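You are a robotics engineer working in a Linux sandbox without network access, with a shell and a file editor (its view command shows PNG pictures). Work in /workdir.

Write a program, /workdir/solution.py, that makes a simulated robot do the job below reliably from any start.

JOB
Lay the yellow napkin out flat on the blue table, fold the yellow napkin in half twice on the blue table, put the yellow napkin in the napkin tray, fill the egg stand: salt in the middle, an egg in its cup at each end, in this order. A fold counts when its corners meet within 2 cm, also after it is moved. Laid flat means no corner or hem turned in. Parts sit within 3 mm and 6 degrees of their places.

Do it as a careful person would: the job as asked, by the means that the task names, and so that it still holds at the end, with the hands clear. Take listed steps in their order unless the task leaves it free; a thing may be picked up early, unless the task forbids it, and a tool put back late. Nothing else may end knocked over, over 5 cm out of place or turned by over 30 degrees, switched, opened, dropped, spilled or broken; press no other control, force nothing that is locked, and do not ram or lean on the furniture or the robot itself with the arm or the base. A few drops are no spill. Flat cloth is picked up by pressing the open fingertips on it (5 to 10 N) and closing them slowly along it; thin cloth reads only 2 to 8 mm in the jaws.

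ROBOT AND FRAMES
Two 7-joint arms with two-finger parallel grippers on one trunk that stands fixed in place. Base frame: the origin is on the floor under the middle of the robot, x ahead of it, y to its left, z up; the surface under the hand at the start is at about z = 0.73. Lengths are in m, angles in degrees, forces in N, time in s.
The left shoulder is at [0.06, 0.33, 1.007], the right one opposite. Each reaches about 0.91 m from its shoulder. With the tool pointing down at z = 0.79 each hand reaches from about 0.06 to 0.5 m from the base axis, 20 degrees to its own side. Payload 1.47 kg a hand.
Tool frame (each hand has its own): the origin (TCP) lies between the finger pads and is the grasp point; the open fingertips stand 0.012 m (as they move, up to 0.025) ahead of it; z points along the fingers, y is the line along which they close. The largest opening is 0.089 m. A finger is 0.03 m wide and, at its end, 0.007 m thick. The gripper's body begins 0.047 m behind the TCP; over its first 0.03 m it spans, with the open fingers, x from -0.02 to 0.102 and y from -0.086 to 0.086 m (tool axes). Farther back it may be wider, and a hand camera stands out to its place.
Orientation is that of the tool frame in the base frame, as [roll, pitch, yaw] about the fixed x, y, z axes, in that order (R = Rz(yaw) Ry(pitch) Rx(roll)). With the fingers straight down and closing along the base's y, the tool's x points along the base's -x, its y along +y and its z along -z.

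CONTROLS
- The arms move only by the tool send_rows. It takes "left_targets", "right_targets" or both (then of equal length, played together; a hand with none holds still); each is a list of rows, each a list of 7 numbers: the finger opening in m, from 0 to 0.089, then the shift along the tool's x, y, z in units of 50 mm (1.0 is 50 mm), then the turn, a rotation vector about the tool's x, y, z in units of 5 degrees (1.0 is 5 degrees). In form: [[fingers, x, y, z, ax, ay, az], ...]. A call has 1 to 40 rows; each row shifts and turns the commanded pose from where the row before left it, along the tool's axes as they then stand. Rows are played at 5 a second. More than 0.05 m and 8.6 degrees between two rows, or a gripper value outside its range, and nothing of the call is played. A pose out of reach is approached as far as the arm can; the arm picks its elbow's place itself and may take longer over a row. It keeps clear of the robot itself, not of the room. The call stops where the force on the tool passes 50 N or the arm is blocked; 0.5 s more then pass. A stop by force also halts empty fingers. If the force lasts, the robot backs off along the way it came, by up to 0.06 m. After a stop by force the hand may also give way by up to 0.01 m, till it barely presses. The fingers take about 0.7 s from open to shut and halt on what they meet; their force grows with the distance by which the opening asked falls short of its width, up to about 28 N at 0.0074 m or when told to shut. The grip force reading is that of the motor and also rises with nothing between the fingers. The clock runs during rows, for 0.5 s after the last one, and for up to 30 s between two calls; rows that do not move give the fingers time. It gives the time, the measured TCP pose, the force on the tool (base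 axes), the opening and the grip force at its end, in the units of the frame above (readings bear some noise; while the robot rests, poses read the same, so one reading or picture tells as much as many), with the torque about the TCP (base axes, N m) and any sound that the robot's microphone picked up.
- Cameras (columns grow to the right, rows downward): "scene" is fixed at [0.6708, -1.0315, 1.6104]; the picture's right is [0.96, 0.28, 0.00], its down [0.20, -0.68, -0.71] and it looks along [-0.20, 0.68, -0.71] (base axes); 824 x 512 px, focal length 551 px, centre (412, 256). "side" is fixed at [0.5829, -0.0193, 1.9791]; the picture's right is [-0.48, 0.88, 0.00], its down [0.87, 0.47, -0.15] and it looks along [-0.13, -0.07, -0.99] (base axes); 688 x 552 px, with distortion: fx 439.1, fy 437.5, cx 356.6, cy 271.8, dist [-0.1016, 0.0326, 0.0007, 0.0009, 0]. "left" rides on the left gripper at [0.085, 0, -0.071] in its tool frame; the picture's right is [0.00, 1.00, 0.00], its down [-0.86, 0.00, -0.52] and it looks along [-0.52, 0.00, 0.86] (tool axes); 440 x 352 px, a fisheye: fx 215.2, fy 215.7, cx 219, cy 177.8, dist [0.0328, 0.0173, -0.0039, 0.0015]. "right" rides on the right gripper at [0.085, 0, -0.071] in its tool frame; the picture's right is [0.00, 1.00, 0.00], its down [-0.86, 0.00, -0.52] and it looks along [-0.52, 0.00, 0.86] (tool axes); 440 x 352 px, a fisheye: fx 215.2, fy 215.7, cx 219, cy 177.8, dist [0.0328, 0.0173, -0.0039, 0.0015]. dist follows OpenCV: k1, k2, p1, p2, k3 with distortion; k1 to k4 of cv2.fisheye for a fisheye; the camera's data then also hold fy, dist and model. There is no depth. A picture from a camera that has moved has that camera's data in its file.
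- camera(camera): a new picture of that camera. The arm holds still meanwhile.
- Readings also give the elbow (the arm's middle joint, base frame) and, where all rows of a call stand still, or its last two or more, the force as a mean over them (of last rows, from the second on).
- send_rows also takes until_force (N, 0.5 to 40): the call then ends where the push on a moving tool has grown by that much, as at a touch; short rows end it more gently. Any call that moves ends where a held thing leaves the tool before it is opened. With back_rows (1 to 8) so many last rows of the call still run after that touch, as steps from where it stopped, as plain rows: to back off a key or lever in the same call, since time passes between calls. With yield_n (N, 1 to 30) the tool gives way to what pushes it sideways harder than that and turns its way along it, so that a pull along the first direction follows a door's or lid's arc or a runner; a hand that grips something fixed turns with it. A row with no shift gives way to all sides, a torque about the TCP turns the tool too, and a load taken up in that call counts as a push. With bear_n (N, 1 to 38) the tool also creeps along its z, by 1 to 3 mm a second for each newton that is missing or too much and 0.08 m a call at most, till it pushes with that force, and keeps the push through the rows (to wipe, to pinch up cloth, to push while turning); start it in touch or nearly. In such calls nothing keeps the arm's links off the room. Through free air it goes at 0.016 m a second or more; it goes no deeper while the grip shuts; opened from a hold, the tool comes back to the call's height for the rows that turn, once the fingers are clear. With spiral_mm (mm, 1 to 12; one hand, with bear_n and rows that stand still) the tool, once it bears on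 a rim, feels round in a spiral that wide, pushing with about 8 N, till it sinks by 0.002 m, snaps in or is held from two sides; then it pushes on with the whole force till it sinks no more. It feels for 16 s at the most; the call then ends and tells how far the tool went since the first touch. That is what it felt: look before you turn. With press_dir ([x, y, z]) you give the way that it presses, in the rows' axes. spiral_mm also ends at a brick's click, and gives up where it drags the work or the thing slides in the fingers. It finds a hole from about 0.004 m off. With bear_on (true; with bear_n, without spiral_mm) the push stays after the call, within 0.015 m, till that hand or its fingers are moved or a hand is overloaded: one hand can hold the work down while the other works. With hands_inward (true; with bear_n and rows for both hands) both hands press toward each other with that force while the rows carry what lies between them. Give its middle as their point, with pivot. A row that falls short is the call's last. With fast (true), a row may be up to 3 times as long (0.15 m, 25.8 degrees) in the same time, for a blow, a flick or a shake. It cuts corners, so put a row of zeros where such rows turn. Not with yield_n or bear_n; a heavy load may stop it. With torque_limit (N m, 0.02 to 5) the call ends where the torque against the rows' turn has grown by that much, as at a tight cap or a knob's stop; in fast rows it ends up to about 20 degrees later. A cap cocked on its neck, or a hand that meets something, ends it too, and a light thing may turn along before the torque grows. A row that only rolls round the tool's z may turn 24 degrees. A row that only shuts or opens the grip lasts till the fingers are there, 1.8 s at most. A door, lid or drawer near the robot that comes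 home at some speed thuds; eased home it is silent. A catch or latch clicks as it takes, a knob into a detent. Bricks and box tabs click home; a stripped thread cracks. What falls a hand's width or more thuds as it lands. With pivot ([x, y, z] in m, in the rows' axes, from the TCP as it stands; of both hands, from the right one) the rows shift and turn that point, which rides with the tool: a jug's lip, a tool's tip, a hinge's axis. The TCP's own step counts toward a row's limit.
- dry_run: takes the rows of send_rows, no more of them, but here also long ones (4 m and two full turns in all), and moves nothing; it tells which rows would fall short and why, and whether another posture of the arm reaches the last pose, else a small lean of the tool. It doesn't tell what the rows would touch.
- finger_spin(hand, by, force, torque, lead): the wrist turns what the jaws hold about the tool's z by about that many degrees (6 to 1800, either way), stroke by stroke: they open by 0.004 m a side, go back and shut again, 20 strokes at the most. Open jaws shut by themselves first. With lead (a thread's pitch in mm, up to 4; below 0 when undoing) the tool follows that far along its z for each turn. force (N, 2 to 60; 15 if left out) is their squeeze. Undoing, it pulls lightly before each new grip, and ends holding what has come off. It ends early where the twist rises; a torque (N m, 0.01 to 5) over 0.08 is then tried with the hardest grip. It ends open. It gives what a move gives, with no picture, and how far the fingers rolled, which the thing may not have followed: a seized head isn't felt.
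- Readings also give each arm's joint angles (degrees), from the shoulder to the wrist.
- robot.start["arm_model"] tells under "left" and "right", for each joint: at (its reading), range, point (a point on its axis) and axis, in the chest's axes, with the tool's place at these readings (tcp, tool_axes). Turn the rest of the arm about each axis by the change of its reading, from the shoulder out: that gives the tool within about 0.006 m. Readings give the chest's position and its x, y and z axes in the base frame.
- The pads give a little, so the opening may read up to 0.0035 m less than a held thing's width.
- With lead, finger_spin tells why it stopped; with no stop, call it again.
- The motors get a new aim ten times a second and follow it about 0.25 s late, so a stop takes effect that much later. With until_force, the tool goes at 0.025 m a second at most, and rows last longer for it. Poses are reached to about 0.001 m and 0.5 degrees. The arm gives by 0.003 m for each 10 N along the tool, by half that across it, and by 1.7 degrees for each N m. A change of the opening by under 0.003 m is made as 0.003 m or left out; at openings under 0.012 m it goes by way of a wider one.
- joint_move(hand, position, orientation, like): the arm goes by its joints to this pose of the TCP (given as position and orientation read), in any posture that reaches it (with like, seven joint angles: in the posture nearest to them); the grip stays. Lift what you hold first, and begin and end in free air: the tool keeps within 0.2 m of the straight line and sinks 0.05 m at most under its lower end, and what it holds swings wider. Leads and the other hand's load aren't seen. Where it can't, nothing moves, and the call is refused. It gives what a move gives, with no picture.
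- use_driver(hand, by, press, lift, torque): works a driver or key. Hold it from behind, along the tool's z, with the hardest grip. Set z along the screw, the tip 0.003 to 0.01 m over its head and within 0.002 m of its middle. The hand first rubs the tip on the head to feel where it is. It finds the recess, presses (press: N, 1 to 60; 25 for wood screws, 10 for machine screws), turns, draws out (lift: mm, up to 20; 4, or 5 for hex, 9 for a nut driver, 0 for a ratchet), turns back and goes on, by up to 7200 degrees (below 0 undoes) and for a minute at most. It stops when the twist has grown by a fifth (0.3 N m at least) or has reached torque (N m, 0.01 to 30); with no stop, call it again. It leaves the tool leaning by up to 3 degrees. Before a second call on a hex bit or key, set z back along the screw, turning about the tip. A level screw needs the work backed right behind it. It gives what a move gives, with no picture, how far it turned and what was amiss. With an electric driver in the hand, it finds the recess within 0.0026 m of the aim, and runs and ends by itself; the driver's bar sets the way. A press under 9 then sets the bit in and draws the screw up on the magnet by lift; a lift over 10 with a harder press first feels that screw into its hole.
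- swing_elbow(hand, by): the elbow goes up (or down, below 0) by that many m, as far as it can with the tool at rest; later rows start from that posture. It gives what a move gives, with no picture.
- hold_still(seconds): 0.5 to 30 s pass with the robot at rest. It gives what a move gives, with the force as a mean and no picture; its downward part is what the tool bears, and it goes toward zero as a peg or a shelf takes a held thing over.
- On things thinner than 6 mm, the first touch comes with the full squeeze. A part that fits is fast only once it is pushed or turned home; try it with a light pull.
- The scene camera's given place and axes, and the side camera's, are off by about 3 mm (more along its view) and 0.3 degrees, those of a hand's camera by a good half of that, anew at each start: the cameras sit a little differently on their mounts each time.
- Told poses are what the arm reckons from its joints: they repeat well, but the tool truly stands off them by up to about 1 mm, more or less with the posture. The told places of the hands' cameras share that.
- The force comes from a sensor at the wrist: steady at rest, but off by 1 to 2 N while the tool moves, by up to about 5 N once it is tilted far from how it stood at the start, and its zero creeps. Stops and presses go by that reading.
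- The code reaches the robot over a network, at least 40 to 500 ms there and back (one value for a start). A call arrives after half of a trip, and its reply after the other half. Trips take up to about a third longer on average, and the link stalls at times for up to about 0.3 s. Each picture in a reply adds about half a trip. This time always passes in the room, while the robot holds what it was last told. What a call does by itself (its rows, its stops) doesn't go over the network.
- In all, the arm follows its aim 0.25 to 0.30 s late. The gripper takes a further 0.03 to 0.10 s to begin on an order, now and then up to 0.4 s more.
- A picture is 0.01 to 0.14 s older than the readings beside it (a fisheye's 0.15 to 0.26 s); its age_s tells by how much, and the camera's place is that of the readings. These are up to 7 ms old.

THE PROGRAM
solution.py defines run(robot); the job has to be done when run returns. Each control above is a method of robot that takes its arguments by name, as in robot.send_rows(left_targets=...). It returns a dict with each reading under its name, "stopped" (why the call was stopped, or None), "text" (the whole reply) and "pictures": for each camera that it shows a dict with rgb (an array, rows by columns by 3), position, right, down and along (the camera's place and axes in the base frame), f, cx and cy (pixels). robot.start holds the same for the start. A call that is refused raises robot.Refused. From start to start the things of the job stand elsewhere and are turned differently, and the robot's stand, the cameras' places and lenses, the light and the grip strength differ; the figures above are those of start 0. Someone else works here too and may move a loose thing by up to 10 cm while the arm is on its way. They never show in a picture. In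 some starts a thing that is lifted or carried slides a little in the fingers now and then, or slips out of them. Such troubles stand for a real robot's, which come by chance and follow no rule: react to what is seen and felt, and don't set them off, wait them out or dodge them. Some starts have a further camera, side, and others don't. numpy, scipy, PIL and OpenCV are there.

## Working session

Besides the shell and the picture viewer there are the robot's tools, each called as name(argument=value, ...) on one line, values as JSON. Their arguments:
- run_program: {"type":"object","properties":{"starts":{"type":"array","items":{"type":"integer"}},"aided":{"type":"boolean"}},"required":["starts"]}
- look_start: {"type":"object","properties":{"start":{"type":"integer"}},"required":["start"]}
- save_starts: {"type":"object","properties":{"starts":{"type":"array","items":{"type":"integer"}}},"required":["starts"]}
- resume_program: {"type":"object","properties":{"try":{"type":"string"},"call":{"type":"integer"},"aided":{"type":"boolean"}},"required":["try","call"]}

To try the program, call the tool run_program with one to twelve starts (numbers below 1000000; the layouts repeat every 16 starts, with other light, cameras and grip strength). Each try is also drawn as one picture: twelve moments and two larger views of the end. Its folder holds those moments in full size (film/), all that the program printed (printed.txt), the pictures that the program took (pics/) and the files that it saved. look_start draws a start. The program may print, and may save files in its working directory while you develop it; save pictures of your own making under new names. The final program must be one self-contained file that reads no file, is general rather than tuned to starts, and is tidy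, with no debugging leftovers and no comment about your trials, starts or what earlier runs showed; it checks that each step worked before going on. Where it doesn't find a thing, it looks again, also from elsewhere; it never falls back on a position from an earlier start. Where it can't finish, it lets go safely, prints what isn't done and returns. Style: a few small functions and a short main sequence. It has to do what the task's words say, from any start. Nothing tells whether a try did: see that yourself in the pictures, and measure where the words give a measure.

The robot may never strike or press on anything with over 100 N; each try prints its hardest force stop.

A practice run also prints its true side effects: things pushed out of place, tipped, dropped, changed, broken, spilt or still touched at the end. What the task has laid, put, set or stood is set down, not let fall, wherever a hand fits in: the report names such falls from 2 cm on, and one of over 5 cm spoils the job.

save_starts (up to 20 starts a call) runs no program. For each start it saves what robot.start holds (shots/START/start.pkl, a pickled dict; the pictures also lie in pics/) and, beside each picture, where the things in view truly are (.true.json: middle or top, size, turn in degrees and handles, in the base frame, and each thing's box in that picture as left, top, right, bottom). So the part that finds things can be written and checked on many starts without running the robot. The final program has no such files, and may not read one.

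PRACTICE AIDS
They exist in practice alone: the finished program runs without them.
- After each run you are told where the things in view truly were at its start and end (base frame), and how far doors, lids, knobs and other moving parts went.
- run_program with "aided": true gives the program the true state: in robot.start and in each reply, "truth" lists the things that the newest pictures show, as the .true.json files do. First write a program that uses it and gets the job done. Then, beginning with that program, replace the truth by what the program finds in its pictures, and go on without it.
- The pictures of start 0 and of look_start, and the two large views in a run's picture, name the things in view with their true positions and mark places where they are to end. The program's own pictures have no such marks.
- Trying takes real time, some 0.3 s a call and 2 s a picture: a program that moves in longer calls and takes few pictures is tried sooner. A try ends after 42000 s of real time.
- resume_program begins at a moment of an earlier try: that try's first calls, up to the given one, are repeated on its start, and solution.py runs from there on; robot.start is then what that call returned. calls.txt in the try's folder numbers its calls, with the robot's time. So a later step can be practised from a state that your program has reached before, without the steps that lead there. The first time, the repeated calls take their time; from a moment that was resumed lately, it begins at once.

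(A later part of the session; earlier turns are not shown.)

```bash
cd /workdir; ls; ls src dev exp; wc -l src/*.py
```

```text
bak
build.sh
dev
exp
mont.py
pics
plot_layouts.py
runs
shots
solution.py
src
start0
v
x.sh
dev:
fake.py
naps.py
opens.py
render.py
rp
show.sh
synth.py
t_above.py
t_bar.py
t_c2.py
t_corner.py
t_edges.py
t_fake.py
t_fit.py
t_nap.py
t_paint.py
t_replay.py
t_room.py
t_sits.py
t_stand.py
t_things.py
t_top.py
t_tow.py
util.py
z_napkin.py
z_stand.py

exp:
base.py
e1.py
e15.py
e18.py
e2.py
e21.py
e22.py
e24.py
e25.py
e26.py
e27.py
e28.py
e30.py
e31.py
f_cloth_old.py
lib2.py
lib3.py
lib4.py

src:
a_head.py
b_arms.py
c_vision.py
d_things.py
e_place.py
f_napkin.py
g_cloth.py
h_fold.py
y_debug.py
z_main.py
   51 src/a_head.py
  124 src/b_arms.py
   98 src/c_vision.py
  216 src/d_things.py
  366 src/e_place.py
  152 src/f_napkin.py
  230 src/g_cloth.py
  122 src/h_fold.py
  116 src/y_debug.py
   53 src/z_main.py
 1528 total
```

```bash
cd /workdir; cat src/a_head.py src/b_arms.py src/c_vision.py src/f_napkin.py
```

```text
"""Lays out, folds and stows the napkin, then fills the egg stand."""
import collections
import contextlib
import itertools

import cv2
import numpy as np
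from scipy import ndimage, optimize, spatial
from scipy.spatial.transform import Rotation

HANDS = ('left', 'right')
SIDE = {'left': 1, 'right': -1}
TABLE = 0.73
OPEN = 0.089
TIPS = 0.026            # from the TCP to the tips of nearly shut fingers
CLOTH = 0.33            # the napkin's side
UP = np.array([0.0, 0.0, 1.0])


class Failed(Exception):
    """A step that cannot be finished."""


def unit(v):
    return np.asarray(v, float) / max(np.linalg.norm(v), 1e-9)


def heading(degrees):
    return np.array([np.cos(np.radians(degrees)), np.sin(np.radians(degrees))])


def bearing(v):
    return np.degrees(np.arctan2(v[1], v[0]))


def wrapped(degrees):
    return (degrees + 180) % 360 - 180


def at(xy, z):
    return np.array([xy[0], xy[1], z])


def best(choices):
    """The (merit, choice) pair with the most merit."""
    return max(choices, key=lambda pair: pair[0])


def turn(axis, degrees):
    return Rotation.from_rotvec(unit(axis) * np.radians(degrees)).as_matrix()


# ---------------------------------------------------------------- arms

def down(yaw):
    """Fingers down; at yaw 0 they close along y and the camera is on the robot's side."""
    return turn(UP, yaw) @ np.diag([-1.0, 1.0, -1.0])


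def from_shoulder(hand, p):
    return np.asarray(p) - [0.06, 0.33 * SIDE[hand], 1.007]


def in_reach(hand, p, axes):
    pointing = axes[..., 2]
    v = from_shoulder(hand, p) - 0.247 * pointing
    return np.hypot((v * pointing).sum(-1), np.linalg.norm(np.cross(v, pointing), axis=-1) - 0.076) < 0.622


def reaching(hand, p, yaw, lean=np.eye(3)):
    """Fingers down, or with this lean, and leaning outward no more than the reach demands."""
    v = from_shoulder(hand, p)
    choices = Rotation.from_rotvec(np.outer(np.radians(range(0, 80, 2)), unit([v[1], -v[0], 0]))).as_matrix() @ lean @ down(yaw)
    return choices[np.argmax(np.r_[in_reach(hand, p, choices)[:-1], True])]


def pack(hand, p, axes, opening):
    """A pose as numbers to interpolate: position, lean (a rotation vector), the wrist's yaw, opening."""
    axis = np.cross(-UP, axes[:, 2])
    lean = unit(axis) * np.arctan2(np.linalg.norm(axis), -axes[2, 2])
    yaw = bearing(-(Rotation.from_rotvec(-lean).as_matrix() @ axes)[:, 0])
    return np.r_[p, lean, np.radians(SIDE[hand] * ((SIDE[hand] * yaw + 20) % 360 - 20)), opening]


def unpack(v):
    return v[:3], Rotation.from_rotvec(v[3:6]).as_matrix() @ down(np.degrees(v[6])), v[7]


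def hand_points(p, axes, opening):
    """Points on the fingers, body and camera of a hand in this pose."""
    fingers = [(x, side * (opening / 2 + out), z) for x in (-0.015, 0, 0.015) for side in (-1, 1)
               for out, z in ((0.007, TIPS), (0.015, 0), (0.03, -0.025), (0.042, -0.047))]
    body = [(x, y, -0.085) for x in (-0.035, 0, 0.035) for y in np.linspace(-0.06, 0.06, 5)]
    camera = [(x, y, z) for x, z in ((0.07, -0.06), (0.102, -0.047), (0.11, -0.085)) for y in (-0.025, 0, 0.025)]
    return p + np.array(fingers + body + camera) @ axes.T


class Arms:
    """Moves the hands along straight lines in the base frame and keeps the last readings."""

    def __init__(self, robot):
        self.robot = robot
        self.state = dict(robot.start)
        self.grip = {h: min(OPEN, self.state[h + '_width']) for h in HANDS}
        self.lens_offset = {h: np.zeros(3) for h in HANDS}
        self.hue = {}

    def position(self, hand):
        return np.array(self.state[hand + '_position'], float)

    def axes(self, hand):
        return Rotation.from_euler('xyz', self.state[hand + '_orientation'], degrees=True).as_matrix()

    def width(self, hand):
        return self.state[hand + '_width']

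    def picture(self, hand):
        self.state.update(self.robot.camera(camera=hand))
        pic = self.state['pictures'][hand]
        return dict(pic, position=pic['position'] + self.axes(hand) @ self.lens_offset[hand],
                    hue=self.hue.setdefault(hand, table_hue(pic)))

    def rows(self, legs, step, swing):
        now = {h: (self.position(h), self.axes(h), self.grip[h]) for h in HANDS if any(h in leg for leg in legs)}
        rows = {h: [] for h in now}
        for leg in legs:
            goal = {h: tuple(old if new is None else new for old, new in
                             itertools.zip_longest(now[h], leg.get(h, ()))) for h in now}
            ends = {h: (pack(h, *now[h]), pack(h, *goal[h])) for h in now}
            count = max([leg.get('rows', 1)] + [int(np.ceil(max(
                np.linalg.norm((b - a)[:3]) / leg.get('step', step),
                np.degrees(np.hypot(np.linalg.norm((b - a)[3:6]) * 1.3, (b - a)[6] * 1.05)) / swing))) for a, b in ends.values()])
            for h, (a, b) in ends.items():
                for p, axes, opening in map(unpack, np.linspace(a, b, count + 1)[1:]):
                    last_p, last_axes, _ = now[h]
                    twist = Rotation.from_matrix(last_axes.T @ axes).as_rotvec(degrees=True)
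                    rows[h].append(np.r_[np.clip(opening, 0, OPEN), last_axes.T @ (p - last_p) / 0.05, twist / 5].tolist())
                    now[h] = (p, axes, opening)
        return rows, {h: pose[0] for h, pose in now.items()}

    def move(self, *legs, step=0.048, **options):
        """Each leg maps hands to (position, axes, opening); None keeps a value. Returns what cut the move short."""
        rows, goals = self.rows(legs, step, 22 if options.get('fast') else 8)
        for i in range(0, len(next(iter(rows.values()))), 40):
            part = {h: r[i:i + 40] for h, r in rows.items()}
            self.state.update(self.robot.send_rows(**{h + '_targets': r for h, r in part.items()}, **options))
            if self.state['stopped']:
                log('STOP', self.state['stopped'])
                return self.state['stopped']
            self.grip.update({h: r[-1][0] for h, r in part.items()})
        if any(np.linalg.norm(self.position(h) - goal) > 0.015 for h, goal in goals.items()):
            log('SHORT', {h: np.round(self.position(h) - goal, 3).tolist() for h, goal in goals.items()}, repr([l for l in self.state['text'].split('\n') if 'short' in l]))
            return 'out of reach'

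    def travel(self, *legs):
        """A quick move through free air that comes to rest after each leg."""
        return self.move(*(part for leg in legs for part in (leg, {})), {}, step=0.09, fast=True)

    def can(self, *legs):
        rows, _ = self.rows(legs, 0.09, 22)
        text = self.robot.dry_run(**{h + '_targets': r[:40] for h, r in rows.items()})['text']
        if 'fall short' in text:
            log('CANNOT', text)
        return 'fall short' not in text

    def unwind(self):
        """Brings the elbows back over the table where the shoulders have wound round."""
        for hand in HANDS:
            joints = self.state[hand + '_joint angles']
            if abs(joints[0]) > 90:
                like = [-SIDE[hand] * bearing(from_shoulder(hand, self.position(hand))), 10, 0, joints[3], 0, *joints[5:]]
                with contextlib.suppress(self.robot.Refused):
                    self.state.update(self.robot.joint_move(hand=hand, position=self.state[hand + '_position'],
                                                            orientation=self.state[hand + '_orientation'], like=like))
                log('UNWOUND', hand, np.round(joints), np.round(self.state[hand + '_joint angles']))

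# ---------------------------------------------------------------- pictures

def project(pic, points):
    """Pixel (column, row) of base-frame points in a hand camera's fisheye picture."""
    v = np.asarray(points, float) - pic['position']
    x, y, z = v @ pic['right'], v @ pic['down'], v @ pic['along']
    r = np.maximum(np.hypot(x, y), 1e-9)
    angle = np.arctan2(r, z)
    scale = angle * np.polyval([*pic['dist'][::-1], 1], angle ** 2) / r
    return np.stack([pic['cx'] + pic['f'] * scale * x, pic['cy'] + pic['fy'] * scale * y], -1) - 0.5


def log_colours(pic):
    r, g, b = np.log(cv2.GaussianBlur(pic['rgb'].astype(np.float32), (0, 0), 0.6) + 4).transpose(2, 0, 1)
    return np.dstack([r - g, g - b, g])


def table_hue(pic):
    """Redness and yellowness of the table, the bluest wide surface in a picture from well above it."""
    upper = log_colours(pic)[:210, 60:380].reshape(-1, 3)
    upper = upper[upper[:, 2] > np.log(55), :2]
    return np.median(upper[upper.sum(1) < np.percentile(upper.sum(1), 10) + 0.15], 0)


def tints(pic):
    """Per pixel, against the table's blue: redness, yellowness and brightness (log ratios)."""
    colours = log_colours(pic)
    upper = colours[:210, 60:380].reshape(-1, 3)
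    off = np.abs(upper[:, :2] - pic['hue']).sum(1) + (upper[:, 2] < np.log(55))
    return colours - np.r_[pic['hue'], np.median(upper[off <= max(0.08, np.percentile(off, 3)), 2])].astype(np.float32)


class Overhead:
    """A picture laid onto a level plane: rows run along x, columns along y."""

    def __init__(self, pic, centre, half, z=TABLE, cell=0.001):
        self.cell, self.origin, self.z, self.lens = cell, np.asarray(centre[:2]) - half, z, pic['position']
        self.pic = pic  # debug
        count = np.round(2 * np.broadcast_to(half, 2) / cell).astype(int)
        self.xy = self.origin + cell * np.moveaxis(np.indices(count), 0, -1)
        self.uv = project(pic, np.dstack([self.xy, np.full(count, z)])).astype(np.float32)
        self.red, self.yellow, self.light = cv2.remap(tints(pic), self.uv, None, cv2.INTER_LINEAR,
                                                      borderValue=(0, 0, -9)).transpose(2, 0, 1)

    def sample(self, image, xy):
        return ndimage.map_coordinates(image, np.moveaxis((xy - self.origin) / self.cell, -1, 0), order=1)

    def silhouette(self, points):
        """The polygon, counterclockwise, that a convex body covers in this view."""
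        rays = points - self.lens
        flat = (self.lens + rays * (self.z - self.lens[2]) / rays[:, 2:])[:, :2]
        return flat[cv2.convexHull(flat.astype(np.float32), returnPoints=False)[:, 0]]

    def covered(self, polygon, margin=0.0):
        mask = np.zeros(self.red.shape, np.uint8)
        cv2.fillPoly(mask, [np.round((polygon - self.origin) / self.cell).astype(np.int32)[:, ::-1]], 1)
        return morph(mask, cv2.MORPH_DILATE, round(margin / self.cell))


def disc(radius):
    return cv2.getStructuringElement(cv2.MORPH_ELLIPSE, (2 * radius + 1,) * 2)


def morph(mask, operation, radius):
    return cv2.morphologyEx(mask.astype(np.uint8), operation, disc(radius)) > 0


def napkin_mask(view):
    yellow = morph((view.yellow > 0.42) & (view.yellow > 1.6 * view.red) & (view.light > -1.2), cv2.MORPH_OPEN, 2)
    wood = morph((view.red > 0.33) & (view.yellow < 1.35 * view.red), cv2.MORPH_OPEN, 4)
    pale = (view.red + view.yellow > 0.25) & (view.light > -0.7) & ~morph(wood, cv2.MORPH_DILATE, 3)
    rim = view.red + view.yellow > 0.45 * cv2.dilate(view.red + view.yellow, disc(3))
    mask = morph(yellow | (pale & rim & morph(yellow, cv2.MORPH_DILATE, 16)), cv2.MORPH_CLOSE, 2)
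    labels, count = ndimage.label(morph(mask, cv2.MORPH_OPEN, 1))
    if count == 0:
        return mask
    return ndimage.binary_fill_holes(labels == 1 + np.argmax(ndimage.sum(yellow, labels, range(1, count + 1))))


def trace(view, mask):
    """The mask's outline in the base frame, counterclockwise, a point every millimetre."""
    ring = max(cv2.findContours(mask.astype(np.uint8), cv2.RETR_EXTERNAL, cv2.CHAIN_APPROX_NONE)[0], key=len)
    ring = ndimage.gaussian_filter1d(view.origin + view.cell * ring[:, 0, ::-1], 1.2, axis=0, mode='wrap')
    ring = ring if cv2.contourArea(ring.astype(np.float32), True) > 0 else ring[::-1]
    return resample(ring)


def resample(polygon, count=None):
    """Evenly spaced points round a polygon: so many, or one every millimetre."""
    closed = np.r_[polygon, polygon[:1]]
    way = np.r_[0, np.cumsum(np.linalg.norm(np.diff(closed, axis=0), axis=1))]
    stops = np.linspace(0, way[-1], count or max(3, round(way[-1] / 0.001)), endpoint=False)
    return np.stack([np.interp(stops, way, closed[:, k]) for k in (0, 1)], 1)


def cross(a, b):
    return a[..., 0] * b[..., 1] - a[..., 1] * b[..., 0]


# ---------------------------------------------------------------- reading the napkin

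STRIPE = 0.025
STRIPE_MARGINS = (0.017, 0.042)         # between the outer stripes and their hems
INSET = 0.015                           # from a corner to the middle of the fingers

# A place to pinch: its index on the rim, how surely it is a corner of the cloth, and how far it stands out.
Site = collections.namedtuple('Site', 'index xy inward corner tip')


def normal(v):
    return np.array([-v[1], v[0]])


def meeting(p, u, q, v):
    """Where the line through p along u meets the line through q along v."""
    return p + u * cross(q - p, v) / cross(u, v)


class Outline:
    """The napkin as seen from above: its rim, counterclockwise, and its white stripes."""

    def __init__(self, view, mask):
        self.view, self.rim = view, trace(view, mask)
        self.middle = view.xy[mask].mean(0)
        self.spread = cv2.contourArea(self.rim.astype(np.float32)) / CLOTH ** 2
        self.white = (view.yellow < 0.66 * np.percentile(view.yellow[mask], 70)).astype(np.float32)
        back, ahead = self.rim - np.roll(self.rim, 14, 0), np.roll(self.rim, -14, 0) - self.rim
        self.bend = np.degrees(np.arctan2(cross(back, ahead), (back * ahead).sum(1)))
        self.tips = np.flatnonzero((self.bend == ndimage.maximum_filter1d(self.bend, 25, mode='wrap')) & (self.bend > 33))

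    def nearest(self, xy):
        return self.rim[np.linalg.norm(self.rim - xy, axis=1).argmin()]

    def walk(self, i, way):
        return self.rim[(i + way * np.arange(400)) % len(self.rim)]

    def stripe_beside(self, points, inward):
        """How well a stripe runs along these points at one of the margins that it keeps from a hem."""
        near = np.linspace(0.002, 0.006, 3)
        margins = np.add.outer(STRIPE_MARGINS, (-0.002, 0, 0.002)).reshape(-1, 1, 1, 1)
        inner, outer = (self.view.sample(self.white, points + (margins + offsets[:, None, None]) * inward).mean((1, 2))
                        for offsets in (np.r_[near, STRIPE - near], np.r_[-near, STRIPE + near]))
        return (inner - outer).max()

    def corner(self, i):
        """How surely a tip is a corner of the cloth: square, with a stripe along one of its hems."""
        ahead, back = self.walk(i, 1), self.walk(i, -1)
        flanks = unit(ahead[40] - ahead[8]), unit(back[40] - back[8])
        if abs(flanks[0] @ flanks[1]) > 0.32:
            return 0.0
        apex = meeting(ahead[8], flanks[0], back[8], flanks[1])
        match = max(self.stripe_beside(apex + np.outer(np.arange(0.008, 0.06, 0.003), a), b) for a, b in (flanks, flanks[::-1]))
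        return ramp(match, 0.45, 0.7) * ramp(np.linalg.norm(apex - self.rim[i]), 0.016, 0.007)

    def hem(self, i, j):
        """How surely the rim from i to j is one hem: straight, with the stripes beside it or square to it."""
        count, chord = (j - i) % len(self.rim), self.rim[j] - self.rim[i]
        straight = ramp(np.linalg.norm(chord) * 1000 / max(count, 1), 0.88, 0.96)
        if not straight or not 80 < count < 370:
            return 0.0
        points, inward = self.walk(i, 1)[6:count - 6:4], normal(unit(chord))
        band = self.view.sample(self.white, points + np.arange(0.005, 0.05, 0.004)[:, None, None] * inward)
        square = band.mean(0).var() / (band.var() + 0.02)
        return straight * max(0.15, ramp(self.stripe_beside(points, inward), 0.25, 0.6), 0.8 * ramp(square, 0.4, 0.7))

    def sites(self):
        sites, step = [], round(INSET * 1000)
        for i in self.tips:
            ahead, back, corner, tip = self.walk(i, 1), self.walk(i, -1), self.corner(i), ramp(self.bend[i], 30, 100)
            sites += [Site(i, flank[step], way * normal(unit(flank[42] - flank[6])), corner, 0.6 * tip) for way, flank in ((1, ahead), (-1, back))]
            if self.bend[i] > 55:
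                sites.append(Site(i, ahead[0], unit(ahead[25] + back[25] - 2 * ahead[0]), corner, tip))
        for i in range(0, len(self.rim), 18):
            if np.abs(np.roll(self.bend, 16 - i)[:33]).max() < 33:
                sites.append(Site(i, self.rim[i], normal(unit(self.walk(i, 1)[14] - self.walk(i, -1)[14])), 0.0, 0.0))
        return sites

    def worth(self, a, b):
        """How much holding these two sites promises to open the napkin, and whether they end one whole hem."""
        a, b = (a, b) if (b.index - a.index) % len(self.rim) < len(self.rim) / 2 else (b, a)
        chord, hem = self.rim[b.index] - self.rim[a.index], self.hem(a.index, b.index)
        length, across = np.linalg.norm(chord), ramp(min(s.inward @ normal(unit(chord)) for s in (a, b)), 0.5, 0.9)
        whole = hem * ramp(length, CLOTH - 0.03, CLOTH - 0.012) * (length < CLOTH + 0.015) * ramp(min(a.tip, b.tip), 0.2, 0.4)
        doubled = hem * min(a.corner, b.corner) * (length < CLOTH - 0.03)
        ends = sum(0.8 * s.corner + 0.3 * s.tip for s in (a, b)) * (1 - 0.7 * doubled)
        return ends + min(length, 0.33) / 0.3 + (1.5 * hem + 2 * whole) * (0.7 + 0.3 * across), whole > 0.3

    def quadrangle(self):
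        """The corners of the four lines that fit the rim best, counterclockwise."""
        rough = cv2.boxPoints(cv2.minAreaRect(self.rim.astype(np.float32)))
        rough = rough[::1 if cross(rough[1] - rough[0], rough[2] - rough[1]) > 0 else -1]
        lines = []
        for a, b in zip(rough, np.roll(rough, -1, 0)):
            share = (self.rim - a) @ (b - a) / ((b - a) @ (b - a))
            side = self.rim[(np.abs(share - 0.5) < 0.36) & (cross(unit(b - a), self.rim - self.middle) < 0)]
            lines.append(cv2.fitLine(side.astype(np.float32), cv2.DIST_L1, 0, 1e-4, 1e-3).reshape(2, 2))
        return np.array([meeting(p, u, q, v) for (u, p), (v, q) in zip(np.roll(lines, 1, 0), lines)], float)

    def facing(self, way):
        """The corners, counterclockwise, beginning with the side that faces this way."""
        corners = self.quadrangle()
        sides = np.roll(corners, -1, 0) - corners
        return np.roll(corners, -np.argmax([cross(way, unit(side)) for side in sides]), 0)

    def sides(self):
        corners = self.quadrangle()
        return np.linalg.norm(np.roll(corners, -1, 0) - corners, axis=1)

    def blunt(self):
        return np.array([np.linalg.norm(self.rim - corner, axis=1).min() for corner in self.quadrangle()])

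    def is_flat(self):
        return self.spread > 0.94 and self.sides().min() > CLOTH - 0.018 and self.blunt().max() < 0.008


def aside(hand, xy):
    return at((0.38, xy[1] + SIDE[hand] * 0.3), 1.06), down(270 * SIDE[hand]), OPEN


def view_napkin(arms, table, xy):
    """Looks from above, and again from elsewhere while the napkin is not wholly in view."""
    others = [table.spot(0.2, 0.5), table.spot(0.2, 0.25), table.spot(0.2, 0.75)]
    for attempt in range(5):
        xy = np.clip(xy, table.spot(0.1, 0.8), table.spot(0.26, 0.25))
        arms.travel({'right': eye(xy, 0.42, -270), 'left': aside('left', (0, min(xy[1], table.left - 0.4)))})
        view = Overhead(arms.picture('right'), xy, 0.32)
        arms.unwind()
        mask = napkin_mask(view) & (view.xy[..., 0] > table.front - 0.03)
        if mask.sum() < 3000:
            xy = others[attempt % 3]
            continue
        outline = Outline(view, mask)
        note(arms, outline)
        if np.abs(outline.rim[:, 1] - xy[1]).max() < 0.22 or np.abs(outline.middle[1] - xy[1]) < 0.03:
            return outline
        xy = outline.middle
    raise Failed('the napkin is not in view')


def calibrate_right(arms, xy):
    """Finds how the right camera sits on its mount: its error turns with the hand, the napkin does not."""
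    middles = []
    for yaw in (-270, -90):
        arms.travel({'right': eye(xy, 0.42, yaw)})
        view = Overhead(arms.picture('right'), xy, 0.3)
        middles.append(Outline(view, napkin_mask(view)).quadrangle().mean(0))
    if np.linalg.norm(middles[1] - middles[0]) < 0.016:
        arms.lens_offset['right'] += down(-270).T @ at(middles[1] - middles[0], 0) / 2
    log('lens right', arms.lens_offset['right'] * 1000)
```

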